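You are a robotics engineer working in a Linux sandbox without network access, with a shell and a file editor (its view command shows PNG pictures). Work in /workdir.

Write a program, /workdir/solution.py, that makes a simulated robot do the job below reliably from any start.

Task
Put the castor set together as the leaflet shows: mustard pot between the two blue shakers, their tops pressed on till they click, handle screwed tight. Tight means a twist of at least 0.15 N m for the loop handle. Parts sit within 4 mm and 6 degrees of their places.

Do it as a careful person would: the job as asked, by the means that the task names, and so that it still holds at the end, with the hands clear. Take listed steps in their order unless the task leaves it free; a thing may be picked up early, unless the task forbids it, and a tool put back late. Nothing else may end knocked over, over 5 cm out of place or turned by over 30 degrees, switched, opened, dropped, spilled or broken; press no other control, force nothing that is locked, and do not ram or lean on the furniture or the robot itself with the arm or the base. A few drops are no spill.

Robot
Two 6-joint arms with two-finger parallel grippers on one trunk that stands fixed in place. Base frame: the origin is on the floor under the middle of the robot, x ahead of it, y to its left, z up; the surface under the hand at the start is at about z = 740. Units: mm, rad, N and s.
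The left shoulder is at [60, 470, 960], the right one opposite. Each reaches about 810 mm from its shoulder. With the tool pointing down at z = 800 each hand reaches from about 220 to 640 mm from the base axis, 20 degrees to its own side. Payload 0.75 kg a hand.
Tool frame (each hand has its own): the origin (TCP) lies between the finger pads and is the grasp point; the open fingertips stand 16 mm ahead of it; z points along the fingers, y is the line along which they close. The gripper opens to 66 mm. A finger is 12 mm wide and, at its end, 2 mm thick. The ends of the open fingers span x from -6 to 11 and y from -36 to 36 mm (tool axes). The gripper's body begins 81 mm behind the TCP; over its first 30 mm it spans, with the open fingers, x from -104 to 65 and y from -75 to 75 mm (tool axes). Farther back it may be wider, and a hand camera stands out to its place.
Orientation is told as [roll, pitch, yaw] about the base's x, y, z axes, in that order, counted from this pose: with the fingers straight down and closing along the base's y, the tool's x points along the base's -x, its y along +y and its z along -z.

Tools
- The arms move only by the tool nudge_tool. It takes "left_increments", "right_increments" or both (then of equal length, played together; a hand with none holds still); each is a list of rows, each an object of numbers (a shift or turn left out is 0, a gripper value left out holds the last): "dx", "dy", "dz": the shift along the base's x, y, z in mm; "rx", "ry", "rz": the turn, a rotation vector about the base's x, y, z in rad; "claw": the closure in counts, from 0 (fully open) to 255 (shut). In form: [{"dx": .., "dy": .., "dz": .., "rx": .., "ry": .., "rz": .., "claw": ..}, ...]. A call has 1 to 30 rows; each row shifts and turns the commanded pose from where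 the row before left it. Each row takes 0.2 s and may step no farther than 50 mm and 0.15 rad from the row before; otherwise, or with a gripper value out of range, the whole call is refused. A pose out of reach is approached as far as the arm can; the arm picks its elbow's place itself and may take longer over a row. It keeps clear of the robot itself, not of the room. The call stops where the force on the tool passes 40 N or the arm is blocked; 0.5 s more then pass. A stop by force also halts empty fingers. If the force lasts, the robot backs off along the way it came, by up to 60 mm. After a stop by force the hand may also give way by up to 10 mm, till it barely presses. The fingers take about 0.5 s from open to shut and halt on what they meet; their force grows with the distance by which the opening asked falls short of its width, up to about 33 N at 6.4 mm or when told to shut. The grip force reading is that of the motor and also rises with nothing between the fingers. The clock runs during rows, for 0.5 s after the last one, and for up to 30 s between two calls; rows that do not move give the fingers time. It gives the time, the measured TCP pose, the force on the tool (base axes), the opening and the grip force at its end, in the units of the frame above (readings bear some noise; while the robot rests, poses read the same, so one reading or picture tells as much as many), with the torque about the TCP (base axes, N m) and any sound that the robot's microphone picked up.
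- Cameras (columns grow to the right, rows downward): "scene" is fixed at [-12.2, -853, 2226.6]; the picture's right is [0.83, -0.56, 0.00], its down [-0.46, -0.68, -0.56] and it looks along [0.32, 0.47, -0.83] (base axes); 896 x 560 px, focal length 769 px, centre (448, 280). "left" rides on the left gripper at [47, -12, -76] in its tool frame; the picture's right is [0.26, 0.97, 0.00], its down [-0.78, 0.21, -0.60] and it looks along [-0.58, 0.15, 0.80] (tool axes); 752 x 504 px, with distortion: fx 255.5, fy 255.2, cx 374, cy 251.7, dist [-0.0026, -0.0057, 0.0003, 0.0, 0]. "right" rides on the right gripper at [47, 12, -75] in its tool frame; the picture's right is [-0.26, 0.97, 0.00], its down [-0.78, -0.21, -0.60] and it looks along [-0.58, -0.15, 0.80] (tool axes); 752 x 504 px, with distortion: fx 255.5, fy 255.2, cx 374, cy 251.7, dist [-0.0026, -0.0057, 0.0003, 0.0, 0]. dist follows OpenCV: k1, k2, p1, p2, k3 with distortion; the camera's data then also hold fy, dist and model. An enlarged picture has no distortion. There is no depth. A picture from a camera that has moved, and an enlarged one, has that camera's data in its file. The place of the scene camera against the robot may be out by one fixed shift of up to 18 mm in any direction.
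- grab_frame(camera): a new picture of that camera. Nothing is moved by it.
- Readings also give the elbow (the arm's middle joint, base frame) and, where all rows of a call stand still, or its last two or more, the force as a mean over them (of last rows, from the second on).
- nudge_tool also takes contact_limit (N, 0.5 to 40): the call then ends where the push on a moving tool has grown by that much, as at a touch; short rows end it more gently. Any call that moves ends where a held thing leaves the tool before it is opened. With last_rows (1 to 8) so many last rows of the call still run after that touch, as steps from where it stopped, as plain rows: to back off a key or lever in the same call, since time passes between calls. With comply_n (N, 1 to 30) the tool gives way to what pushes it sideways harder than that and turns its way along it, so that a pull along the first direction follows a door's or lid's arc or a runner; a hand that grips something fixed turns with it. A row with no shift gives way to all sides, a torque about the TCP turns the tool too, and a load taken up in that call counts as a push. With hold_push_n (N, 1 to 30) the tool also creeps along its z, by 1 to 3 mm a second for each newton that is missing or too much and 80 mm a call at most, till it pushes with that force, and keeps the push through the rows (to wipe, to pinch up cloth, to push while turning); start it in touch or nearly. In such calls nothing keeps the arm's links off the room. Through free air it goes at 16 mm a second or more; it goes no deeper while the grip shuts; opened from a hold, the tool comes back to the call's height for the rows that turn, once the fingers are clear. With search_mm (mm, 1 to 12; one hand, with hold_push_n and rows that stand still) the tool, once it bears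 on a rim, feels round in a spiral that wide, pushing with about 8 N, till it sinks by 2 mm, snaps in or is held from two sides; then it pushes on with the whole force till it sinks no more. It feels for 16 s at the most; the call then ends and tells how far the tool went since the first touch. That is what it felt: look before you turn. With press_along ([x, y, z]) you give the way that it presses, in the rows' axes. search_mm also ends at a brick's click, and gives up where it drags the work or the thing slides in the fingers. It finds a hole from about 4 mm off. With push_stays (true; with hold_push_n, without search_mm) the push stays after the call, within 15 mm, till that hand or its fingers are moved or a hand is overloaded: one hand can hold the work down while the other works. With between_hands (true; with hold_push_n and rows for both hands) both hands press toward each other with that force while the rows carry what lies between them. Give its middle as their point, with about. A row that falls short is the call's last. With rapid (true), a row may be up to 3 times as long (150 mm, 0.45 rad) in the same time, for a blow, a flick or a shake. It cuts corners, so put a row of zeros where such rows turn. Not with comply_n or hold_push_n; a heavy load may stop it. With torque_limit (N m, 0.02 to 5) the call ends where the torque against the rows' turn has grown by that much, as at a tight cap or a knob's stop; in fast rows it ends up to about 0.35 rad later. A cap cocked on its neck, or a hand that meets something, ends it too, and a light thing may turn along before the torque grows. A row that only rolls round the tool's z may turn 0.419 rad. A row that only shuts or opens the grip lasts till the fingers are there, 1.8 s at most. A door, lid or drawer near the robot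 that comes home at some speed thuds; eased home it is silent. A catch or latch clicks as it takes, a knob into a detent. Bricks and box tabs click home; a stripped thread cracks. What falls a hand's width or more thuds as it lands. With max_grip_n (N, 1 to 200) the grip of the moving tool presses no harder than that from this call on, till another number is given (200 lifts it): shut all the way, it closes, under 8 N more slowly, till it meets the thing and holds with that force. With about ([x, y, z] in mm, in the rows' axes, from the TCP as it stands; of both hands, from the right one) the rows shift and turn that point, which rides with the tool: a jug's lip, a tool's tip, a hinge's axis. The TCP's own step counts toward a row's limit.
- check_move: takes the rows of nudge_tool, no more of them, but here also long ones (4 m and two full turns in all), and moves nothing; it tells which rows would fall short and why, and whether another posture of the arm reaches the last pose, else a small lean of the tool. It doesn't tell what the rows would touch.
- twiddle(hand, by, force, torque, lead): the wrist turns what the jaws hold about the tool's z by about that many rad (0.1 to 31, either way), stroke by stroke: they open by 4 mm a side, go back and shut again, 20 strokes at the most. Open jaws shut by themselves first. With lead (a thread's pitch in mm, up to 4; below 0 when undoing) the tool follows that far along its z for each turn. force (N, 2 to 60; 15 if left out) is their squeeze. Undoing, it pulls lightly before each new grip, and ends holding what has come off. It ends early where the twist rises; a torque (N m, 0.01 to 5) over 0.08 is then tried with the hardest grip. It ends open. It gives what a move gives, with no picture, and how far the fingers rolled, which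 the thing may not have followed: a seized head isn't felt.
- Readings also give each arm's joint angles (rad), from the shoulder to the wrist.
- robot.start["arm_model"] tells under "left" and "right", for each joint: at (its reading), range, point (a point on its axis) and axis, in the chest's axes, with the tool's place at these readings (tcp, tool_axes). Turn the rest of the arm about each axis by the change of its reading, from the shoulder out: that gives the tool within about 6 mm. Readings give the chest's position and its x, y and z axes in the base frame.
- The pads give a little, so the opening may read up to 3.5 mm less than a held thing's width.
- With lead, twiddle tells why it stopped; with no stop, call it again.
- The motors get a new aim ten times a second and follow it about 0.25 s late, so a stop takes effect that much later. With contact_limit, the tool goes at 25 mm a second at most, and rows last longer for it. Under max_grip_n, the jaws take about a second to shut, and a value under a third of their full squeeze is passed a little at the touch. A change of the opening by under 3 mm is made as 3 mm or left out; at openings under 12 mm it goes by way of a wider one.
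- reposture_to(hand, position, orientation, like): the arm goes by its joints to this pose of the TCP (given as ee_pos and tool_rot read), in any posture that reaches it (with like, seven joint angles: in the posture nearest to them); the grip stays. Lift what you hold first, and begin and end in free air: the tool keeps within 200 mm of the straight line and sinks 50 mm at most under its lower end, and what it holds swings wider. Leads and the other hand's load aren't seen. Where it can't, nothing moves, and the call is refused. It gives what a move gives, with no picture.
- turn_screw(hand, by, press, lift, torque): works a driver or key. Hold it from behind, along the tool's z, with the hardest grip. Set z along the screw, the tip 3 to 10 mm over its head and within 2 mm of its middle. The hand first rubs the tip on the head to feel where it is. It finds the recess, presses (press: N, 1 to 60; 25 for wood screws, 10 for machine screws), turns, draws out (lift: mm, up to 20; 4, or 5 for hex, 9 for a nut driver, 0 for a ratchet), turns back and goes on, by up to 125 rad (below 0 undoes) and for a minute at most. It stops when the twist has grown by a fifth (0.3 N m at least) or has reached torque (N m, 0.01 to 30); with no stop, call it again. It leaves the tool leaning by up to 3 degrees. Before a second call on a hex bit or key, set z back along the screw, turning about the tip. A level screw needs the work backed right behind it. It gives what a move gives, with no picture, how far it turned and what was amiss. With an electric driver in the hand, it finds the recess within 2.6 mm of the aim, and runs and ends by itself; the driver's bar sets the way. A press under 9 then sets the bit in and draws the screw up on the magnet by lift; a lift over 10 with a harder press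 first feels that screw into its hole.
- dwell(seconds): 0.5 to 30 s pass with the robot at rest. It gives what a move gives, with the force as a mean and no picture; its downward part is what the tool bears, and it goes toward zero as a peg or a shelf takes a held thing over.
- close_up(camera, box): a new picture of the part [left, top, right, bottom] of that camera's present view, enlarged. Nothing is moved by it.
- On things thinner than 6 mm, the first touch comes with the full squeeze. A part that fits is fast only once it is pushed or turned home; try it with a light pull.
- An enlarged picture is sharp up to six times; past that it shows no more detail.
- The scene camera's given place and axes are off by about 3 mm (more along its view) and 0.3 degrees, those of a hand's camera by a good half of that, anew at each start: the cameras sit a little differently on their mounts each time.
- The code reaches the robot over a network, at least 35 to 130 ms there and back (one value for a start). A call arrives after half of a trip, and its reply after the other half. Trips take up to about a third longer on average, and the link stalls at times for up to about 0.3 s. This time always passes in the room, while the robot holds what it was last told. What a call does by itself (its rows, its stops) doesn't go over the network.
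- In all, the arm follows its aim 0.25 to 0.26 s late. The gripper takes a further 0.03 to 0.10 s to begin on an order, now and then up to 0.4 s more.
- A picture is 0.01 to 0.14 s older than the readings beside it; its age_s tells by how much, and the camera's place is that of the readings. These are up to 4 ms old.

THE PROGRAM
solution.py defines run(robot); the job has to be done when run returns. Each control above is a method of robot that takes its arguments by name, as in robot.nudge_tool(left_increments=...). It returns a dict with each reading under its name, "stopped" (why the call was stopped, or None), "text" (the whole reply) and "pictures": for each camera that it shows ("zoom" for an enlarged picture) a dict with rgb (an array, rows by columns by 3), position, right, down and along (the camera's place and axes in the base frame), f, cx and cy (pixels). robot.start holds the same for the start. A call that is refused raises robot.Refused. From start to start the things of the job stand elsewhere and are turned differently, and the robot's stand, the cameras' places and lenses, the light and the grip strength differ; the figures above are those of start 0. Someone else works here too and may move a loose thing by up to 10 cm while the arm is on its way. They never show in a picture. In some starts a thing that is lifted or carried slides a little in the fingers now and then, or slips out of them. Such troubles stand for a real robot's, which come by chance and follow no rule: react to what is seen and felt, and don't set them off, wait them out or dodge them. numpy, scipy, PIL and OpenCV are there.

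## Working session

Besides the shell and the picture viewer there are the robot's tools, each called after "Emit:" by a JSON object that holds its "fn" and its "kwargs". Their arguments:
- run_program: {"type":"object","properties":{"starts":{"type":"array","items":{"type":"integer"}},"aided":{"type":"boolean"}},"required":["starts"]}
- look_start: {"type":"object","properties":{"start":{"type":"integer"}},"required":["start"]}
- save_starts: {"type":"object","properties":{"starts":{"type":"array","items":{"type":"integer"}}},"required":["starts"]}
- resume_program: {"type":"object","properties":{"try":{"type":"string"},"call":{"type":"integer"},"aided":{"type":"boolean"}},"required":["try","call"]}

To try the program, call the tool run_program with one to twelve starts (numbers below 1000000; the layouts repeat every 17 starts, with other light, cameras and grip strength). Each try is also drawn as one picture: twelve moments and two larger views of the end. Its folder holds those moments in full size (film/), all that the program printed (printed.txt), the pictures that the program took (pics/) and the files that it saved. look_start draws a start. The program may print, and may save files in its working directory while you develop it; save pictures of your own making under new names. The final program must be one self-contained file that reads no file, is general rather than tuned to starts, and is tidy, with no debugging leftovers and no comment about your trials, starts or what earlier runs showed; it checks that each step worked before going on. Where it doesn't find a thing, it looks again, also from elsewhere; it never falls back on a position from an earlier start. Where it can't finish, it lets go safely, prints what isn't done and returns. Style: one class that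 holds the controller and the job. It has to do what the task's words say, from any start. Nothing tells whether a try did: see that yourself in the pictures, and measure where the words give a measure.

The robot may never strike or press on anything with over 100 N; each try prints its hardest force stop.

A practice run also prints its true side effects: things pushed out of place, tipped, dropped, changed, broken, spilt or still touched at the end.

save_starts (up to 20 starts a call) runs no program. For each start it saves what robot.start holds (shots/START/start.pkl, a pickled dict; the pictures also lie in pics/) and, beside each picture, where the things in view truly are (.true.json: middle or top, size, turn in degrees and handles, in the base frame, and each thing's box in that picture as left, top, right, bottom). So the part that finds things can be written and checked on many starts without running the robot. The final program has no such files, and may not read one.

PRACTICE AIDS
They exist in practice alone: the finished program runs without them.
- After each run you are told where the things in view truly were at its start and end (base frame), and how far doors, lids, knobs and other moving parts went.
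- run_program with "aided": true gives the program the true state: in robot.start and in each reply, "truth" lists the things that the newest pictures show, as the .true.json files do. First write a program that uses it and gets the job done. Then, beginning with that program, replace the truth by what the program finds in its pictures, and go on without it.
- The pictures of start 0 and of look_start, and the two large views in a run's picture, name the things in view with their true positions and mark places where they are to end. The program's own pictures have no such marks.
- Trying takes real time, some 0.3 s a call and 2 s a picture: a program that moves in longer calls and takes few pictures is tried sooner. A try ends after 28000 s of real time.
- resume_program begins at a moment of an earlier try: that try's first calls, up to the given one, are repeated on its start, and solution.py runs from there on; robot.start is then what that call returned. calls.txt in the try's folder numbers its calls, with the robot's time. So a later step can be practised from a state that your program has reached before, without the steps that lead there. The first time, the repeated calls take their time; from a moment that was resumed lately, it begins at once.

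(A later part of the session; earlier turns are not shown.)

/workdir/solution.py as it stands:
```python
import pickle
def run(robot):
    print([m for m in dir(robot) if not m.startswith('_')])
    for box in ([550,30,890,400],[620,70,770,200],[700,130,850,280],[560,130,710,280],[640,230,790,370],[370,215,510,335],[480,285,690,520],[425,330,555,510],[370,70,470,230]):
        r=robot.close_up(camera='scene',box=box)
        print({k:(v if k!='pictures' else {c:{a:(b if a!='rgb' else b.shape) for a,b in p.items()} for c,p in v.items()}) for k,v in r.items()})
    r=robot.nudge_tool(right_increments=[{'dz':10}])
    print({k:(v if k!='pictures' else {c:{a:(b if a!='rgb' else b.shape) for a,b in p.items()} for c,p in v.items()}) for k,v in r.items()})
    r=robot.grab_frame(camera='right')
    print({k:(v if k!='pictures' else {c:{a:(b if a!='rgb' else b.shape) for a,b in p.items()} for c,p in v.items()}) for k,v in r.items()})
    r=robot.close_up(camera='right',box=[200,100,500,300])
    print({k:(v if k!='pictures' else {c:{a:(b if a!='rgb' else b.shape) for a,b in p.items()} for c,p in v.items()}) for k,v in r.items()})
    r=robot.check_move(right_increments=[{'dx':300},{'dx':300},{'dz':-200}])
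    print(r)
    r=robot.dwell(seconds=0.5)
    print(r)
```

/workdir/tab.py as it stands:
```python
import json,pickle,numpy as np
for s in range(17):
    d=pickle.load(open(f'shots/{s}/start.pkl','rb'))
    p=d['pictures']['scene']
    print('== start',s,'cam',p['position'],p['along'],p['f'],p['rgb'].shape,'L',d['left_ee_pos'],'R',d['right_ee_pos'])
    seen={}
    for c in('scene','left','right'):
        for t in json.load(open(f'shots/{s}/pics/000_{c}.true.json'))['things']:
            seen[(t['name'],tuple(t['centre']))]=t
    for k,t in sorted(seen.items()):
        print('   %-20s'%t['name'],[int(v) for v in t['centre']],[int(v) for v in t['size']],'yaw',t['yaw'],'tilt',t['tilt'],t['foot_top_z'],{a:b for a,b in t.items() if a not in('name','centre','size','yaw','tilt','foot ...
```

```bash
cd /workdir; ls -R runs/003_start2; cat runs/003_start2/calls.txt; python3 - <<'E'
import re
t=open('runs/003_start2/printed.txt').read()
t=re.sub(r"'truth': \[.*?\}\]","TRUTH",t)
print(t[:9000])
E
```

```text
runs/003_start2:
calls.txt
film
film.png
pics
printed.txt
solution.py

runs/003_start2/film:
00_0s.png
01_0s.png
02_0s.png
03_0s.png
04_0s.png
05_0s.png
06_3s.png
07_3s.png
08_3s.png
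09_3s.png
10_3s.png
11_3s.png

runs/003_start2/pics:
000_left.json
000_left.png
000_right.json
000_right.png
000_scene.json
000_scene.png
001_zoom.json
001_zoom.png
002_zoom.json
002_zoom.png
003_zoom.json
003_zoom.png
004_zoom.json
004_zoom.png
005_zoom.json
005_zoom.png
006_zoom.json
006_zoom.png
007_zoom.json
007_zoom.png
008_zoom.json
008_zoom.png
009_zoom.json
009_zoom.png
011_right.json
011_right.png
012_zoom.json
012_zoom.png
1 0.1 s close_up
2 0.2 s close_up
3 0.3 s close_up
4 0.4 s close_up
5 0.5 s close_up
6 0.7 s close_up
7 0.8 s close_up
8 0.9 s close_up
9 1.0 s close_up
10 1.8 s nudge_tool
11 1.9 s grab_frame
12 2.0 s close_up
13 2.1 s check_move
14 3.2 s dwell
['Refused', 'start']
{'stopped': None, 'text': '1.51 times; it has an f, cx and cy of its own', '1.51 times; it has an f, cx and cy of its own': '', TRUTH, 'pictures': {'zoom': {'position': array([ 328.4, -703.7, 1441.5]), 'right': array([ 0.9693, -0.2458,  0.    ]), 'down': array([-0.1716, -0.6768, -0.7159]), 'along': array([ 0.1759,  0.6939, -0.6982]), 'f': 1042.2, 'cx': 217.9, 'cy': 378.4, 'age_s': 0.025, 'rgb': (560, 896, 3)}}}
{'stopped': None, 'text': '4.31 times; it has an f, cx and cy of its own', '4.31 times; it has an f, cx and cy of its own': '', TRUTH, 'pictures': {'zoom': {'position': array([ 328.4, -703.7, 1441.5]), 'right': array([ 0.9693, -0.2458,  0.    ]), 'down': array([-0.1716, -0.6768, -0.7159]), 'along': array([ 0.1759,  0.6939, -0.6982]), 'f': 2966.3, 'cx': -616.0, 'cy': 904.6, 'age_s': 0.035, 'rgb': (560, 896, 3)}}}
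{'stopped': None, 'text': '3.73 times; it has an f, cx and cy of its own', '3.73 times; it has an f, cx and cy of its own': '', TRUTH, 'pictures': {'zoom': {'position': array([ 328.4, -703.7, 1441.5]), 'right': array([ 0.9693, -0.2458,  0.    ]), 'down': array([-0.1716, -0.6768, -0.7159]), 'along': array([ 0.1759,  0.6939, -0.6982]), 'f': 2570.8, 'cx': -772.8, 'cy': 560.0, 'age_s': 0.035, 'rgb': (560, 896, 3)}}}
{'stopped': None, 'text': '3.73 times; it has an f, cx and cy of its own', '3.73 times; it has an f, cx and cy of its own': '', TRUTH, 'pictures': {'zoom': {'position': array([ 328.4, -703.7, 1441.5]), 'right': array([ 0.9693, -0.2458,  0.    ]), 'down': array([-0.1716, -0.6768, -0.7159]), 'along': array([ 0.1759,  0.6939, -0.6982]), 'f': 2570.8, 'cx': -250.1, 'cy': 560.0, 'age_s': 0.046, 'rgb': (560, 896, 3)}}}
{'stopped': None, 'text': '4.00 times; it has an f, cx and cy of its own', '4.00 times; it has an f, cx and cy of its own': '', TRUTH, 'pictures': {'zoom': {'position': array([ 328.4, -703.7, 1441.5]), 'right': array([ 0.9693, -0.2458,  0.    ]), 'down': array([-0.1716, -0.6768, -0.7159]), 'along': array([ 0.1759,  0.6939, -0.6982]), 'f': 2754.4, 'cx': -620.0, 'cy': 200.0, 'age_s': 0.046, 'rgb': (560, 896, 3)}}}
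{'stopped': None, 'text': '4.67 times; it has an f, cx and cy of its own', '4.67 times; it has an f, cx and cy of its own': '', TRUTH, 'pictures': {'zoom': {'position': array([ 328.4, -703.7, 1441.5]), 'right': array([ 0.9693, -0.2458,  0.    ]), 'down': array([-0.1716, -0.6768, -0.7159]), 'along': array([ 0.1759,  0.6939, -0.6982]), 'f': 3213.4, 'cx': 485.3, 'cy': 303.3, 'age_s': 0.03, 'rgb': (560, 896, 3)}}}
{'stopped': None, 'text': '2.38 times; it has an f, cx and cy of its own', '2.38 times; it has an f, cx and cy of its own': '', TRUTH, 'pictures': {'zoom': {'position': array([ 328.4, -703.7, 1441.5]), 'right': array([ 0.9693, -0.2458,  0.    ]), 'down': array([-0.1716, -0.6768, -0.7159]), 'along': array([ 0.1759,  0.6939, -0.6982]), 'f': 1640.9, 'cx': 121.5, 'cy': -11.9, 'age_s': 0.027, 'rgb': (560, 896, 3)}}}
{'stopped': None, 'text': '3.11 times; it has an f, cx and cy of its own', '3.11 times; it has an f, cx and cy of its own': '', TRUTH, 'pictures': {'zoom': {'position': array([ 328.4, -703.7, 1441.5]), 'right': array([ 0.9693, -0.2458,  0.    ]), 'down': array([-0.1716, -0.6768, -0.7159]), 'along': array([ 0.1759,  0.6939, -0.6982]), 'f': 2142.3, 'cx': 317.3, 'cy': -155.6, 'age_s': 0.037, 'rgb': (560, 896, 3)}}}
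{'stopped': None, 'text': '3.50 times; it has an f, cx and cy of its own', '3.50 times; it has an f, cx and cy of its own': '', TRUTH, 'pictures': {'zoom': {'position': array([ 328.4, -703.7, 1441.5]), 'right': array([ 0.9693, -0.2458,  0.    ]), 'down': array([-0.1716, -0.6768, -0.7159]), 'along': array([ 0.1759,  0.6939, -0.6982]), 'f': 2410.1, 'cx': 546.0, 'cy': 735.0, 'age_s': 0.048, 'rgb': (560, 896, 3)}}}
{'stopped': None, 'text': "time: 1.8\nleft_ee_pos: [348.1, 62.8, 962.3]\nleft_tool_rot: [0.014, 0.009, -0.002]\nleft_contact_force: [-0.7, 1.3, 0.8]\nleft_ft_torque: [0.06, -0.09, 0.0]\nleft_width: 66.0\nleft_finger_force: 0.1\nleft_joint angles: [0.955, 0.531, 0.0, 1.127, 0.0, 1.499, 0.951]\nleft_elbow: [177.0, 304.0, 1188.0]\nright_ee_pos: [354.0, -222.1, 996.9]\nright_tool_rot: [-0.012, 0.016, 0.002]\nright_contact_force: [-4.6, -2.9, -6.5]\nright_ft_torque: [0.16, -0.24, -0.03]\nright_width: 66.0\nright_finger_force: 0.0\nright_joint angles: [0.7, 0.115, 0.0, 1.639, 0.002, 1.408, 0.698]\nright_elbow: [131.8, -410.1, 1251.0]\nright joints allow a turn about the tool's z of: [2.269, -3.665]\nchest position: [0.0, 0.1, 959.9]\nchest axes: [[1.0, 0.0, 0.0], [0.0, 1.0, 0.0], [0.0, 0.0, 1.0]]", 'time': 1.8, 'left_ee_pos': [348.1, 62.8, 962.3], 'left_tool_rot': [0.014, 0.009, -0.002], 'left_contact_force': [-0.7, 1.3, 0.8], 'left_ft_torque': [0.06, -0.09, 0.0], 'left_width': 66.0, 'left_finger_force': 0.1, 'left_joint angles': [0.955, 0.531, 0.0, 1.127, 0.0, 1.499, 0.951], 'left_elbow': [177.0, 304.0, 1188.0], 'right_ee_pos': [354.0, -222.1, 996.9], 'right_tool_rot': [-0.012, 0.016, 0.002], 'right_contact_force': [-4.6, -2.9, -6.5], 'right_ft_torque': [0.16, -0.24, -0.03], 'right_width': 66.0, 'right_finger_force': 0.0, 'right_joint angles': [0.7, 0.115, 0.0, 1.639,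 0.002, 1.408, 0.698], 'right_elbow': [131.8, -410.1, 1251.0], "right joints allow a turn about the tool's z of": [2.269, -3.665], 'chest position': [0.0, 0.1, 959.9], 'chest axes': [[1.0, 0.0, 0.0], [0.0, 1.0, 0.0], [0.0, 0.0, 1.0]], TRUTH, 'pictures': {}}
{'stopped': None, 'text': 'taken', 'taken': '', TRUTH, 'pictures': {'right': {'position': array([ 307.5, -207.9, 1074.1]), 'right': array([ 0.2538,  0.9672, -0.015 ]), 'down': array([ 0.7847, -0.1968,  0.5879]), 'along': array([ 0.5657, -0.161 , -0.8088]), 'f': 255.5, 'cx': 374.0, 'cy': 251.7, 'fy': 255.2, 'dist': array([-0.0026, -0.0057,  0.0003,  0.    ,  0.    ]), 'model': 'radial', 'age_s': 0.052, 'rgb': (504, 752, 3)}}}
{'stopped': None, 'text': '2.49 times; it has an f, cx and cy of its own', '2.49 times; it has an f, cx and cy of its own': '', TRUTH, 'pictures': {'zoom': {'position': array([ 307.5, -207.9, 1074.2]), 'right': array([ 0.2538,  0.9672, -0.0151]), 'down': array([ 0.7847, -0.1967,  0.5878]), 'along': array([ 0.5656, -0.1611, -0.8089]), 'f': 637.0, 'cx': 436.5, 'cy': 382.0, 'age_s': 0.029, 'rgb': (503, 752, 3)}}}
{'stopped': None, 'text': 'right hand would fall short: row 1, 2, 3 (row 1: the arm is stretched; short by 101.0 mm and 0.0 rad; no clear posture reaches the last pose from here)', 'right hand would fall short': 'row 1, 2, 3 (row 1: the arm is stretched; short by 101.0 mm and 0.0 rad; no clear posture reaches the last pose from here)', TRUTH, 'pictures': {}}
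{'stopped': None, 'text': 'time: 3.2\nleft_ee_pos: [348.1, 62.7, 962.3]\nleft_tool_rot: [0.014, 0.009, -0.002]\nleft_contact_force: [-0.4, 1.5, 0.0]\nleft_mean force: [-0.73, 0.85, -0.2]\nleft_ft_torque: [0.04, -0.07, 0.0]\nleft_width: 66.0\nleft_finger_force: 0.0\nleft_joint angles: [0.955, 0.531, 0.0, 1.127, 0.0, 1.499, 0.951]\nleft_elbow: [177.0, 304.0, 1188.0]\nright_ee_pos: [354.1, -222.0, 997.4]\nright_tool_rot: [-0.012, 0.016, 0.002]\nright_contact_force: [-3.0, -2.6, -5.5]\nright_mean force: [-3.85, -2.31, -5.54]\nright_ft_torque: [0.14, -0.31, -0.02]\nright_width: 66.0\nright_finger_force: 0.0\nright_joint angles: [0.7, 0.115, 0.0, 1.637, 0.002, 1.41, 0.698]\nright_elbow: [131.8, -410.1, 1251.0]\nchest position: [0.0, 0.1, 959.9]\nchest axes: [[1.0, 0.0, 0.0], [0.0, 1.0, 0.0], [0.0, 0.0, 1.0]]', 'time': 3.2, 'left_ee_pos': [348.1, 62.7, 962.3], 'left_tool_rot': [0.014, 0.009, -0.002], 'left_contact_force': [-0.4, 1.5, 0.0], 'left_mean force': [-0.73, 0.85, -0.2], 'left_ft_torque': [0.04, -0.07, 0.0], 'left_width': 66.0, 'left_finger_force': 0.0, 'left_joint angles': [0.955, 0.531, 0.0, 1.127, 0.0, 1.499, 0.951], 'left_elbow': [177.0, 304.0, 1188.0], 'right_ee_pos': [354.1, -222.0, 997.4], 'right_tool_rot': [-0.012, 0.016, 0.002], 'right_contact_force': [-3.0, -2.6, -5.5], 'right_mean force': [-3.85, -2.31, -5.54], 'right_ft_torque': [0.14, -0.31, -0.02], 'right_width': 66.0, 'right_finger_force': 0.0, 'right_joint angles': [0.7, 0.115, 0.0, 1.637, 0.002, 1.41, 0.698], 'right_elbow': [131.8, -410.1, 1251.0], 'chest position': [0.0, 0.1, 959.9], 'chest axes': [[1.0, 0.0, 0.0], [0.0, 1.0, 0.0], [0.0, 0.0, 1.0]], TRUTH, 'pictures': {}}
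```

```bash
cd /workdir; cat > mont.py <<'E'
import sys
from PIL import Image
def mont(files,out,cols=2,scale=1.0):
    ims=[Image.open(f).convert('RGB') for f in files]
    w=max(i.width for i in ims);h=max(i.height for i in ims)
    rows=(len(ims)+cols-1)//cols
    M=Image.new('RGB',(w*cols,h*rows))
    for k,i in enumerate(ims): M.paste(i,((k%cols)*w,(k//cols)*h))
    if scale!=1: M=M.resize((int(M.width*scale),int(M.height*scale)),Image.LANCZOS)
    M.save(out)
if __name__=='__main__':
    mont(sys.argv[4:],sys.argv[1],int(sys.argv[2]),float(sys.argv[3]))
E
cd runs/003_start2/pics; python3 ../../../mont.py ../../../v/a.png 2 1 002_zoom.png 003_zoom.png 004_zoom.png 005_zoom.png;  python3 ../../../mont.py ../../../v/b.png 2 1 006_zoom.png 007_zoom.png 008_zoom.png 009_zoom.png
```

```text
(no output)
```

View /workdir/v/a.png

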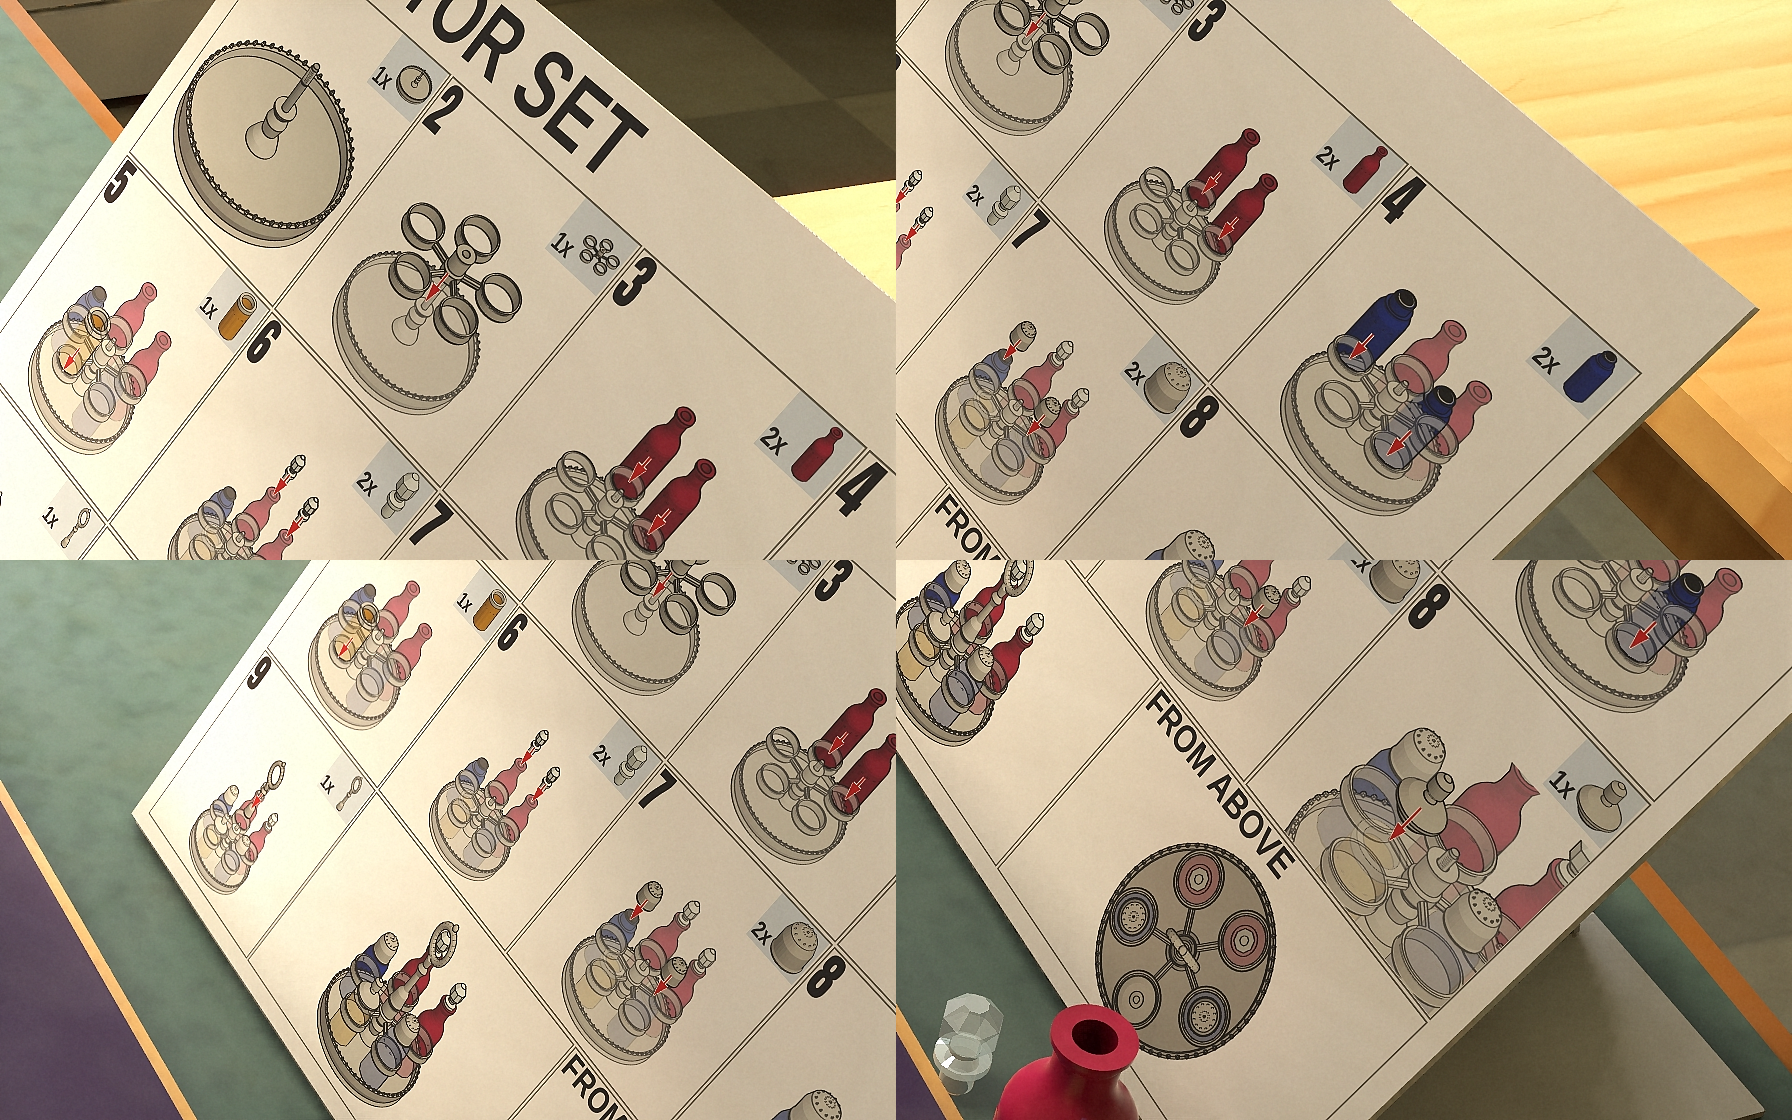

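View /workdir/v/b.png

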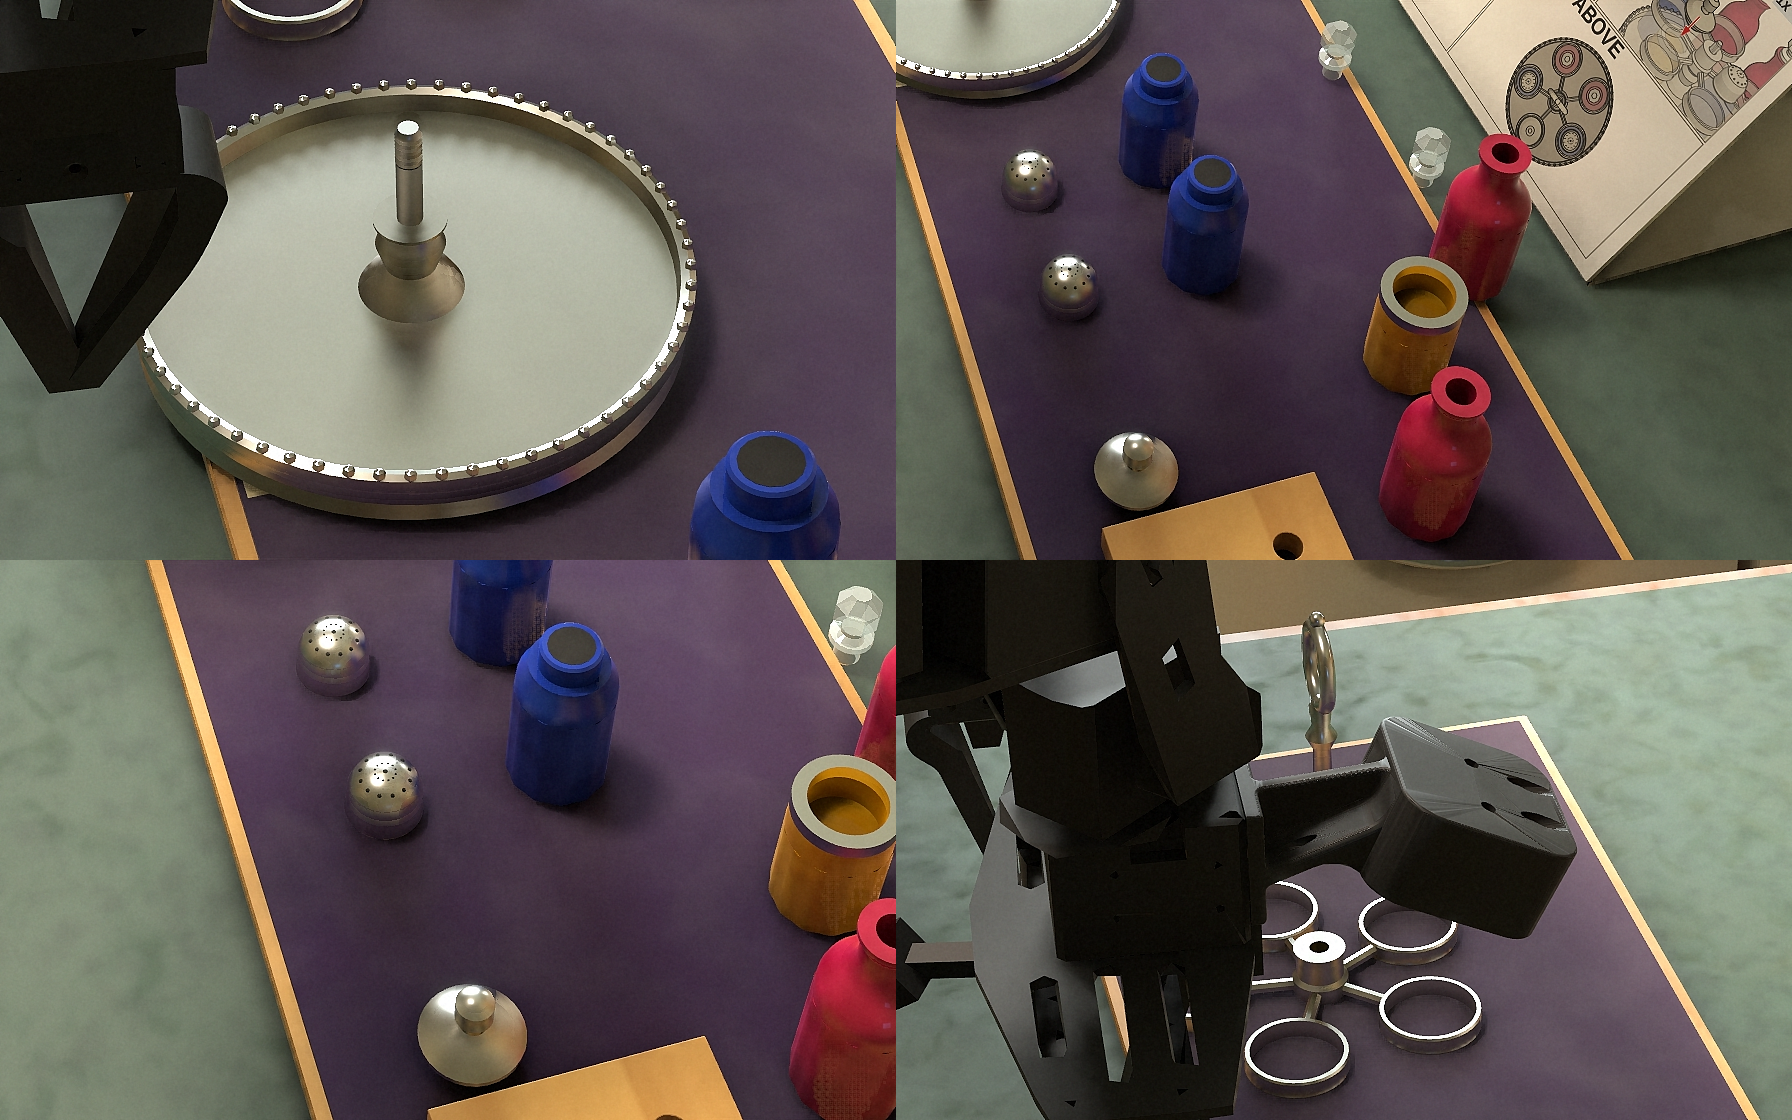

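```bash
cd /workdir
cat > devlib.py <<'E'
import numpy as np, pickle, os, time
from scipy.spatial.transform import Rotation as Rot
R0=np.diag([-1.,1,-1])
def rot_of(rpy): return Rot.from_euler('xyz',rpy).as_matrix()@R0
class Dev:
    def __init__(s,robot):
        s.r=robot; s.last=robot.start; s.log=[('start',{},s.strip(robot.start))]; s.n=0
        s.cmd={h:(np.array(s.last[h+'_ee_pos'],float),rot_of(s.last[h+'_tool_rot'])) for h in('left','right')}
    def strip(s,r):
        d={k:v for k,v in r.items() if k!='pictures'}
        d['pictures']={c:{a:b for a,b in p.items() if a!='rgb'} for c,p in r.get('pictures',{}).items()}
        return d
    def call(s,name,**k):
        r=getattr(s.r,name)(**k); s.n+=1
        s.log.append((name,k,s.strip(r)))
        if 'right_ee_pos' in r: s.last=r
        return r
    def save(s): pickle.dump(s.log,open('log.pkl','wb'))
    def pose(s,h): return np.array(s.last[h+'_ee_pos'],float),rot_of(s.last[h+'_tool_rot'])
    def rows(s,h,p,R,step=35,astep=0.12,still=1):
        p0,Rr=s.cmd[h]; d=np.array(p,float)-p0; w=Rot.from_matrix(R@Rr.T).as_rotvec()
        n=int(max(1,np.ceil(np.linalg.norm(d)/step),np.ceil(np.linalg.norm(w)/astep)))
        s.cmd[h]=(np.array(p,float),R)
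        return [dict(zip(('dx','dy','dz','rx','ry','rz'),map(float,np.r_[d,w]/n))) for i in range(n)]+[{'dx':0.}]*still
    def go(s,h,p,R,step=35,astep=0.12,still=1,**k):
        rows=s.rows(h,p,R,step,astep,still)
        for i in range(0,len(rows),30): r=s.call('nudge_tool',**{h+'_increments':rows[i:i+30]},**k)
        return r
SH={'left':np.array([60,470,960.]),'right':np.array([60,-470,960.])}
def tool(h,p,tilt=0,roll=0,side=0):
    az=np.arctan2(p[1]-SH[h][1],p[0]-SH[h][0])
    return Rot.from_euler('z',az).as_matrix()@Rot.from_euler('y',-tilt).as_matrix()@Rot.from_euler('x',side).as_matrix()@Rot.from_euler('z',roll).as_matrix()@R0
E
cat > exp.py <<'E'
def run(robot):
    print(os.getcwd(), os.path.exists('/workdir/devlib.py'))
    d=Dev(robot); h='right'
    p=np.array([450,-200,950.]); R=tool(h,p)
    def show(tag):
        q,Q=d.pose(h); c,C=d.cmd[h]
        print(tag,'err',np.round(q-c,1),np.round(np.degrees(Rot.from_matrix(Q@C.T).as_rotvec()),2),'F',d.last[h+'_contact_force'],d.last[h+'_ft_torque'],'t',d.last['time'],d.last['stopped'])
    d.go(h,p,R); show('go')
    for i in range(2): d.call('nudge_tool',right_increments=[{'dx':0}]); show('zero')
    d.call('dwell',seconds=3); show('dwell')
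    for ax in range(3):
        for sg,n in((1,6),(-1,12),(1,6)):
            for i in range(n):
                p=p+np.eye(3)[ax]*sg*2.5; d.go(h,p,R,still=0); show(f'ax{ax} {sg} {p}')
    d.save()
E
cat devlib.py exp.py > solution.py
```

```text
(no output)
```

Emit:
{"fn": "run_program", "kwargs": {"starts": [2]}}

```text
start 2: the program ran to its end; ended at 66 s after 76 calls; force stops 0; side effects: none; picture: runs/004_start2/film.png
truly, at the start (base frame, mm): castor stand middle [469.0, -32.0, 787.0], turned 11.0 degrees; ring frame middle [481.0, 180.0, 761.0], turned -95.0 degrees; red cruet middle [588.0, -397.0, 795.0], turned 62.0 degrees; glass stopper middle [647.0, -142.0, 769.0], turned -109.0 degrees; red cruet middle [663.0, -284.0, 795.0], turned -83.0 degrees; glass stopper middle [669.0, -219.0, 760.0], turned -147.0 degrees; blue shaker middle [531.0, -178.0, 786.0], turned -88.0 degrees; blue shaker middle [533.0, -248.0, 786.0], turned -88.0 degrees; yellow mustard pot middle [610.0, -326.0, 778.0], turned -88.0 degrees; mustard lid middle [466.0, -354.0, 765.0], turned -124.0 degrees; shaker top middle [461.0, -180.0, 760.0], turned -88.0 degrees; shaker top middle [463.0, -250.0, 760.0], turned -88.0 degrees; loop handle middle [517.0, 312.0, 805.0], turned -88.0 degrees; purple felt board middle [527.0, -33.0, 752.0], turned -88.0 degrees
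truly, at the end (base frame, mm): castor stand middle [469.0, -32.0, 787.0], turned 11.0 degrees; ring frame middle [481.0, 180.0, 761.0], turned -95.0 degrees; red cruet middle [588.0, -397.0, 795.0], turned 62.0 degrees; glass stopper middle [647.0, -142.0, 769.0], turned -109.0 degrees; red cruet middle [663.0, -284.0, 795.0], turned -83.0 degrees; glass stopper middle [669.0, -219.0, 760.0], turned -147.0 degrees; blue shaker middle [531.0, -178.0, 786.0], turned -88.0 degrees; blue shaker middle [533.0, -248.0, 786.0], turned -88.0 degrees; yellow mustard pot middle [610.0, -326.0, 778.0], turned -88.0 degrees; mustard lid middle [466.0, -354.0, 765.0], turned -124.0 degrees; shaker top middle [461.0, -180.0, 760.0], turned -88.0 degrees; shaker top middle [463.0, -250.0, 760.0], turned -88.0 degrees; loop handle middle [517.0, 312.0, 805.0], turned -88.0 degrees; purple felt board middle [527.0, -33.0, 752.0], turned -88.0 degrees; castor set leaflet middle [807.0, -89.0, 873.0], turned -87.0 degrees
-6.5, -4.7] [0.19, -0.33, 0.03] t 48.5 None
ax2 1 [ 450. -200.  960.] err [-0.4 -1.3 -5.5] [0.14 1.   0.08] F [-9.3, -6.2, -4.4] [0.17, -0.28, 0.06] t 49.3 None
ax2 1 [ 450.  -200.   962.5] err [-0.2 -1.5 -6. ] [0.11 1.05 0.08] F [-8.2, -5.9, -5.2] [0.18, -0.27, 0.06] t 50.1 None
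ax2 1 [ 450. -200.  965.] err [-0.2 -1.3 -6.6] [0.11 1.05 0.08] F [-7.9, -6.1, -5.8] [0.2, -0.3, 0.03] t 50.9 None
ax2 -1 [ 450.  -200.   962.5] err [-0.1 -1.2 -3.9] [0.11 1.05 0.08] F [-0.2, -2.0, -0.4] [-0.18, 0.28, 0.06] t 51.7 None
ax2 -1 [ 450. -200.  960.] err [ 0.9 -0.6 -1.4] [0.27 0.82 0.14] F [3.7, 1.3, 2.3] [-0.17, 0.23, 0.04] t 52.5 None
ax2 -1 [ 450.  -200.   957.5] err [ 1.4  0.  -0.4] [0.47 0.53 0.14] F [6.3, 3.0, 4.2] [-0.2, 0.25, 0.07] t 53.4 None
ax2 -1 [ 450. -200.  955.] err [1.1 0.1 0.1] [0.47 0.53 0.14] F [5.8, 2.8, 4.4] [-0.18, 0.24, 0.07] t 54.4 None
ax2 -1 [ 450.  -200.   952.5] err [ 0.9 -0.4  0.7] [0.5  0.49 0.14] F [5.3, 3.5, 3.9] [-0.18, 0.27, 0.04] t 55.2 None
ax2 -1 [ 450. -200.  950.] err [ 0.7 -0.3  0.7] [0.5  0.49 0.14] F [5.3, 4.1, 3.9] [-0.16, 0.25, 0.0] t 56.0 None
ax2 -1 [ 450.  -200.   947.5] err [1.2 0.  1.9] [0.63 0.3  0.08] F [4.5, 2.0, 5.2] [-0.2, 0.23, 0.02] t 56.8 None
ax2 -1 [ 450. -200.  945.] err [0.7 0.  2.4] [0.63 0.3  0.08] F [4.5, 1.8, 4.7] [-0.18, 0.28, -0.02] t 57.6 None
ax2 -1 [ 450.  -200.   942.5] err [ 0.7 -0.2  2.8] [0.66 0.25 0.08] F [3.7, 1.5, 4.9] [-0.2, 0.23, -0.01] t 58.4 None
ax2 -1 [ 450. -200.  940.] err [ 0.9 -0.3  3.5] [0.73 0.16 0.14] F [3.0, 2.3, 4.6] [-0.2, 0.29, 0.01] t 59.2 None
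ax2 -1 [ 450.  -200.   937.5] err [ 0.7 -0.3  4. ] [0.73 0.16 0.14] F [1.4, 1.0, 5.7] [-0.2, 0.26, 0.03] t 60.0 None
ax2 -1 [ 450. -200.  935.] err [ 0.4 -0.3  4.5] [0.79 0.06 0.09] F [2.2, 1.1, 5.8] [-0.18, 0.25, 0.05] t 60.8 None
ax2 1 [ 450.  -200.   937.5] err [ 0.1 -0.6  1.7] [0.73 0.16 0.09] F [-8.0, -4.9, -1.0] [0.15, -0.28, 0.01] t 61.6 None
ax2 1 [ 450. -200.  940.] err [-0.6 -1.1 -0.7] [0.57 0.39 0.08] F [-13.7, -7.7, -3.1] [0.17, -0.28, 0.02] t 62.5 None
ax2 1 [ 450.  -200.   942.5] err [-0.8 -1.3 -1.6] [0.43 0.58 0.08] F [-11.6, -8.3, -4.1] [0.18, -0.24, -0.01] t 63.3 None
ax2 1 [ 450. -200.  945.] err [-1.3 -1.4 -3. ] [0.34 0.72 0.08] F [-10.9, -7.5, -4.3] [0.17, -0.27, 0.02] t 64.1 None
ax2 1 [ 450.  -200.   947.5] err [-0.9 -1.  -3.3] [0.34 0.72 0.08] F [-10.8, -8.2, -3.0] [0.15, -0.25, 0.0] t 64.9 None
ax2 1 [ 450. -200.  950.] err [-1.  -1.1 -4.1] [0.27 0.82 0.08] F [-10.2, -6.4, -4.1] [0.14, -0.26, 0.01] t 65.7 None
```

```bash
cd /workdir; cat runs/004*/printed.txt; ls runs/004*
```

```text
/workdir/runs/004_start2 True
go err [-1.6  0.   0.5] [0.58 0.26 0.03] F [-14.3, -8.6, -3.8] [0.14, -0.28, -0.05] t 2.0 None
zero err [-1.4  0.1  0.6] [0.58 0.26 0.03] F [-13.4, -8.3, -3.2] [0.14, -0.29, -0.03] t 2.8 None
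zero err [-1.3  0.1  0.7] [0.58 0.26 0.03] F [-12.1, -6.9, -3.0] [0.09, -0.27, -0.02] t 3.6 None
dwell err [-1.   0.3  0.8] [0.58 0.26 0.03] F [-9.3, -6.6, -1.1] [0.06, -0.22, -0.01] t 7.2 None
ax0 1 [ 452.5 -200.   950. ] err [-2.   0.6  0.8] [0.58 0.26 0.03] F [-14.5, -9.2, -3.6] [0.11, -0.32, -0.05] t 8.1 None
ax0 1 [ 455. -200.  950.] err [-2.1  0.6  0.9] [0.58 0.26 0.03] F [-13.5, -9.8, -3.4] [0.14, -0.3, 0.01] t 8.9 None
ax0 1 [ 457.5 -200.   950. ] err [-2.   0.6  0.9] [0.58 0.26 0.03] F [-14.6, -9.1, -4.6] [0.13, -0.31, -0.04] t 9.7 None
ax0 1 [ 460. -200.  950.] err [-2.3  0.4  0.8] [0.52 0.36 0.03] F [-14.9, -8.3, -3.1] [0.1, -0.3, -0.04] t 10.5 None
ax0 1 [ 462.5 -200.   950. ] err [-2.1  0.5  0.9] [0.52 0.36 0.03] F [-14.4, -8.9, -4.2] [0.12, -0.32, -0.01] t 11.3 None
ax0 1 [ 465. -200.  950.] err [-2.3  0.3  0.5] [0.52 0.36 0.03] F [-14.7, -9.6, -4.2] [0.13, -0.3, -0.08] t 12.1 None
ax0 -1 [ 462.5 -200.   950. ] err [0.3 0.3 0.5] [0.52 0.36 0.03] F [-1.0, -0.4, 2.1] [-0.1, -0.02, 0.0] t 12.9 None
ax0 -1 [ 460. -200.  950.] err [ 0.9 -1.  -2.8] [0.22 0.78 0.02] F [8.1, 5.3, 3.4] [-0.23, 0.22, 0.01] t 13.7 None
ax0 -1 [ 457.5 -200.   950. ] err [ 0.8 -1.5 -6.7] [-0.02  1.24  0.02] F [11.1, 6.9, 2.2] [-0.22, 0.26, 0.04] t 14.5 None
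ax0 -1 [ 455. -200.  950.] err [  0.6  -1.4 -10.3] [-0.25  1.57 -0.04] F [14.3, 8.5, 2.3] [-0.21, 0.23, 0.06] t 15.3 None
ax0 -1 [ 452.5 -200.   950. ] err [  1.5  -1.3 -12.9] [-0.3   1.74  0.02] F [15.2, 9.9, 1.7] [-0.25, 0.24, 0.02] t 16.1 None
ax0 -1 [ 450. -200.  950.] err [  0.8  -1.1 -14.2] [-0.48  1.9   0.07] F [17.6, 11.0, 0.6] [-0.23, 0.23, 0.05] t 16.9 None
ax0 -1 [ 447.5 -200.   950. ] err [  1.2  -1.3 -14.2] [-0.48  1.9   0.07] F [16.5, 10.9, 0.1] [-0.21, 0.22, 0.03] t 17.7 None
ax0 -1 [ 445. -200.  950.] err [  1.   -1.3 -13.9] [-0.57  1.83  0.07] F [17.0, 11.1, 0.7] [-0.21, 0.22, 0.06] t 18.5 None
ax0 -1 [ 442.5 -200.   950. ] err [  1.   -1.2 -13.4] [-0.57  1.83  0.07] F [15.8, 10.6, 0.9] [-0.25, 0.22, 0.04] t 19.4 None
ax0 -1 [ 440. -200.  950.] err [  0.5  -1.  -13.9] [-0.57  1.83  0.07] F [15.1, 10.4, 0.0] [-0.2, 0.24, 0.02] t 20.1 None
ax0 -1 [ 437.5 -200.   950. ] err [  0.9  -1.  -13.1] [-0.57  1.83  0.07] F [16.1, 10.5, 0.2] [-0.21, 0.25, 0.04] t 21.0 None
ax0 -1 [ 435. -200.  950.] err [  1.3  -1.1 -13.2] [-0.57  1.83  0.07] F [15.2, 11.9, -0.4] [-0.18, 0.23, 0.07] t 21.8 None
ax0 1 [ 437.5 -200.   950. ] err [ -1.3  -1.1 -13.1] [-0.57  1.83  0.07] F [4.2, 2.4, -4.3] [-0.03, 0.02, 0.02] t 22.6 None
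ax0 1 [ 440. -200.  950.] err [-1.7  0.1 -9.9] [-0.23  1.44  0.08] F [-4.8, -3.3, -6.1] [0.13, -0.29, -0.01] t 23.4 None
ax0 1 [ 442.5 -200.   950. ] err [-2.4 -0.1 -8.1] [-0.08  1.13 -0.04] F [-6.8, -3.6, -5.4] [0.17, -0.26, -0.03] t 24.2 None
ax0 1 [ 445. -200.  950.] err [-2.8  0.3 -4.1] [0.16 0.88 0.02] F [-10.2, -6.1, -3.7] [0.16, -0.26, 0.0] t 25.0 None
ax0 1 [ 447.5 -200.   950. ] err [-2.3  0.4 -0.6] [0.43 0.58 0.02] F [-12.8, -7.7, -3.4] [0.15, -0.26, 0.0] t 25.9 None
ax0 1 [ 450. -200.  950.] err [-2.2  0.6  1.2] [ 0.63  0.3  -0.03] F [-13.9, -8.4, -4.0] [0.14, -0.27, -0.01] t 26.7 None
ax1 1 [ 450.  -197.5  950. ] err [-1.  -1.1  1.1] [ 0.63  0.3  -0.03] F [-13.9, -8.8, -4.0] [0.16, -0.28, -0.02] t 27.5 None
ax1 1 [ 450. -195.  950.] err [-0.1 -2.   1. ] [0.63 0.3  0.08] F [-12.2, -10.1, -2.9] [0.17, -0.27, 0.05] t 28.3 None
ax1 1 [ 450.  -192.5  950. ] err [-0.2 -2.3  1.4] [0.63 0.3  0.08] F [-13.2, -10.6, -3.7] [0.13, -0.28, 0.01] t 29.1 None
ax1 1 [ 450. -190.  950.] err [-0.1 -1.9  0.6] [0.63 0.3  0.08] F [-14.1, -11.0, -3.6] [0.15, -0.25, 0.07] t 29.9 None
ax1 1 [ 450.  -187.5  950. ] err [-0.1 -2.2  0.3] [ 0.57  0.39 -0.03] F [-14.1, -10.8, -4.2] [0.16, -0.29, 0.06] t 30.7 None
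ax1 1 [ 450. -185.  950.] err [-0.1 -2.1  0.2] [ 0.57  0.39 -0.03] F [-12.8, -10.9, -4.1] [0.18, -0.26, 0.06] t 31.5 None
ax1 -1 [ 450.  -187.5  950. ] err [0.  0.5 0.3] [ 0.57  0.39 -0.03] F [-1.5, 0.0, 1.9] [-0.06, 0.06, -0.01] t 32.3 None
ax1 -1 [ 450. -190.  950.] err [ 0.2  1.6 -0.6] [0.5  0.49 0.03] F [5.9, 3.8, 3.7] [-0.05, 0.09, -0.02] t 33.1 None
ax1 -1 [ 450.  -192.5  950. ] err [-0.6  1.7 -3.6] [0.24 0.86 0.02] F [8.6, 7.2, 2.6] [-0.21, 0.23, -0.03] t 33.9 None
ax1 -1 [ 450. -195.  950.] err [-0.8  1.8 -6.1] [0.04 1.15 0.02] F [8.7, 7.7, 2.5] [-0.2, 0.25, -0.05] t 34.8 None
ax1 -1 [ 450.  -197.5  950. ] err [-0.1  2.  -7.3] [0.01 1.19 0.02] F [10.7, 8.3, 2.8] [-0.19, 0.22, -0.07] t 35.6 None
ax1 -1 [ 450. -200.  950.] err [ -0.8   1.5 -11. ] [-0.25  1.57  0.07] F [12.9, 10.4, 1.4] [-0.23, 0.19, -0.01] t 36.4 None
ax1 -1 [ 450.  -202.5  950. ] err [ -0.6   1.1 -13. ] [-0.41  1.8   0.02] F [15.0, 10.8, 0.2] [-0.21, 0.26, -0.04] t 37.2 None
ax1 -1 [ 450. -205.  950.] err [ -0.3   0.9 -14. ] [-0.45  1.85  0.02] F [15.8, 12.2, 0.8] [-0.21, 0.25, -0.04] t 38.0 None
ax1 -1 [ 450.  -207.5  950. ] err [ -0.7   0.8 -13.6] [-0.45  1.85  0.02] F [15.7, 11.9, -0.1] [-0.21, 0.2, -0.05] t 38.9 None
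ax1 -1 [ 450. -210.  950.] err [ -0.3   1.  -14.2] [-0.45  1.85  0.02] F [15.8, 10.5, -0.3] [-0.2, 0.23, -0.05] t 39.6 None
ax1 -1 [ 450.  -212.5  950. ] err [ -0.7   0.8 -13.1] [-0.45  1.85  0.02] F [16.0, 10.9, -0.1] [-0.24, 0.26, -0.01] t 40.5 None
ax1 -1 [ 450. -215.  950.] err [ -0.7   1.2 -13.4] [-0.45  1.85  0.07] F [15.6, 12.3, 1.2] [-0.19, 0.21, -0.01] t 41.3 None
ax1 1 [ 450.  -212.5  950. ] err [ -0.6  -1.9 -13.4] [-0.45  1.85  0.02] F [9.2, 5.0, -1.4] [-0.09, 0.09, 0.03] t 42.1 None
ax1 1 [ 450. -210.  950.] err [ -1.2  -3.2 -13.1] [-0.42  1.8   0.13] F [-1.3, -0.6, -5.9] [0.03, -0.17, 0.04] t 42.9 None
ax1 1 [ 450.  -207.5  950. ] err [ -0.9  -2.  -10.1] [-0.19  1.47  0.08] F [-4.1, -3.9, -5.9] [0.15, -0.3, 0.05] t 43.7 None
ax1 1 [ 450. -205.  950.] err [-0.3 -2.5 -7.3] [0.01 1.19 0.02] F [-6.5, -5.1, -5.4] [0.13, -0.3, 0.05] t 44.5 None
ax1 1 [ 450.  -202.5  950. ] err [-0.3 -2.6 -5.9] [0.17 0.96 0.02] F [-8.2, -5.9, -4.8] [0.14, -0.29, 0.05] t 45.3 None
ax1 1 [ 450. -200.  950.] err [-0.6 -1.9 -3.1] [0.34 0.72 0.08] F [-9.9, -8.0, -4.2] [0.17, -0.25, 0.05] t 46.1 None
ax2 1 [ 450.  -200.   952.5] err [-0.6 -1.8 -4.2] [0.27 0.82 0.08] F [-9.9, -7.8, -4.2] [0.16, -0.27, 0.02] t 46.9 None
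ax2 1 [ 450. -200.  955.] err [-0.7 -1.8 -5.1] [0.21 0.91 0.08] F [-9.4, -6.5, -5.1] [0.15, -0.27, -0.01] t 47.7 None
ax2 1 [ 450.  -200.   957.5] err [-0.9 -1.9 -6. ] [0.14 1.   0.08] F [-8.8, -6.5, -4.7] [0.19, -0.33, 0.03] t 48.5 None
ax2 1 [ 450. -200.  960.] err [-0.4 -1.3 -5.5] [0.14 1.   0.08] F [-9.3, -6.2, -4.4] [0.17, -0.28, 0.06] t 49.3 None
ax2 1 [ 450.  -200.   962.5] err [-0.2 -1.5 -6. ] [0.11 1.05 0.08] F [-8.2, -5.9, -5.2] [0.18, -0.27, 0.06] t 50.1 None
ax2 1 [ 450. -200.  965.] err [-0.2 -1.3 -6.6] [0.11 1.05 0.08] F [-7.9, -6.1, -5.8] [0.2, -0.3, 0.03] t 50.9 None
ax2 -1 [ 450.  -200.   962.5] err [-0.1 -1.2 -3.9] [0.11 1.05 0.08] F [-0.2, -2.0, -0.4] [-0.18, 0.28, 0.06] t 51.7 None
ax2 -1 [ 450. -200.  960.] err [ 0.9 -0.6 -1.4] [0.27 0.82 0.14] F [3.7, 1.3, 2.3] [-0.17, 0.23, 0.04] t 52.5 None
ax2 -1 [ 450.  -200.   957.5] err [ 1.4  0.  -0.4] [0.47 0.53 0.14] F [6.3, 3.0, 4.2] [-0.2, 0.25, 0.07] t 53.4 None
ax2 -1 [ 450. -200.  955.] err [1.1 0.1 0.1] [0.47 0.53 0.14] F [5.8, 2.8, 4.4] [-0.18, 0.24, 0.07] t 54.4 None
ax2 -1 [ 450.  -200.   952.5] err [ 0.9 -0.4  0.7] [0.5  0.49 0.14] F [5.3, 3.5, 3.9] [-0.18, 0.27, 0.04] t 55.2 None
ax2 -1 [ 450. -200.  950.] err [ 0.7 -0.3  0.7] [0.5  0.49 0.14] F [5.3, 4.1, 3.9] [-0.16, 0.25, 0.0] t 56.0 None
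ax2 -1 [ 450.  -200.   947.5] err [1.2 0.  1.9] [0.63 0.3  0.08] F [4.5, 2.0, 5.2] [-0.2, 0.23, 0.02] t 56.8 None
ax2 -1 [ 450. -200.  945.] err [0.7 0.  2.4] [0.63 0.3  0.08] F [4.5, 1.8, 4.7] [-0.18, 0.28, -0.02] t 57.6 None
ax2 -1 [ 450.  -200.   942.5] err [ 0.7 -0.2  2.8] [0.66 0.25 0.08] F [3.7, 1.5, 4.9] [-0.2, 0.23, -0.01] t 58.4 None
ax2 -1 [ 450. -200.  940.] err [ 0.9 -0.3  3.5] [0.73 0.16 0.14] F [3.0, 2.3, 4.6] [-0.2, 0.29, 0.01] t 59.2 None
ax2 -1 [ 450.  -200.   937.5] err [ 0.7 -0.3  4. ] [0.73 0.16 0.14] F [1.4, 1.0, 5.7] [-0.2, 0.26, 0.03] t 60.0 None
ax2 -1 [ 450. -200.  935.] err [ 0.4 -0.3  4.5] [0.79 0.06 0.09] F [2.2, 1.1, 5.8] [-0.18, 0.25, 0.05] t 60.8 None
ax2 1 [ 450.  -200.   937.5] err [ 0.1 -0.6  1.7] [0.73 0.16 0.09] F [-8.0, -4.9, -1.0] [0.15, -0.28, 0.01] t 61.6 None
ax2 1 [ 450. -200.  940.] err [-0.6 -1.1 -0.7] [0.57 0.39 0.08] F [-13.7, -7.7, -3.1] [0.17, -0.28, 0.02] t 62.5 None
ax2 1 [ 450.  -200.   942.5] err [-0.8 -1.3 -1.6] [0.43 0.58 0.08] F [-11.6, -8.3, -4.1] [0.18, -0.24, -0.01] t 63.3 None
ax2 1 [ 450. -200.  945.] err [-1.3 -1.4 -3. ] [0.34 0.72 0.08] F [-10.9, -7.5, -4.3] [0.17, -0.27, 0.02] t 64.1 None
ax2 1 [ 450.  -200.   947.5] err [-0.9 -1.  -3.3] [0.34 0.72 0.08] F [-10.8, -8.2, -3.0] [0.15, -0.25, 0.0] t 64.9 None
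ax2 1 [ 450. -200.  950.] err [-1.  -1.1 -4.1] [0.27 0.82 0.08] F [-10.2, -6.4, -4.1] [0.14, -0.26, 0.01] t 65.7 None
calls.txt
film
film.png
log.pkl
pics
printed.txt
solution.py
```

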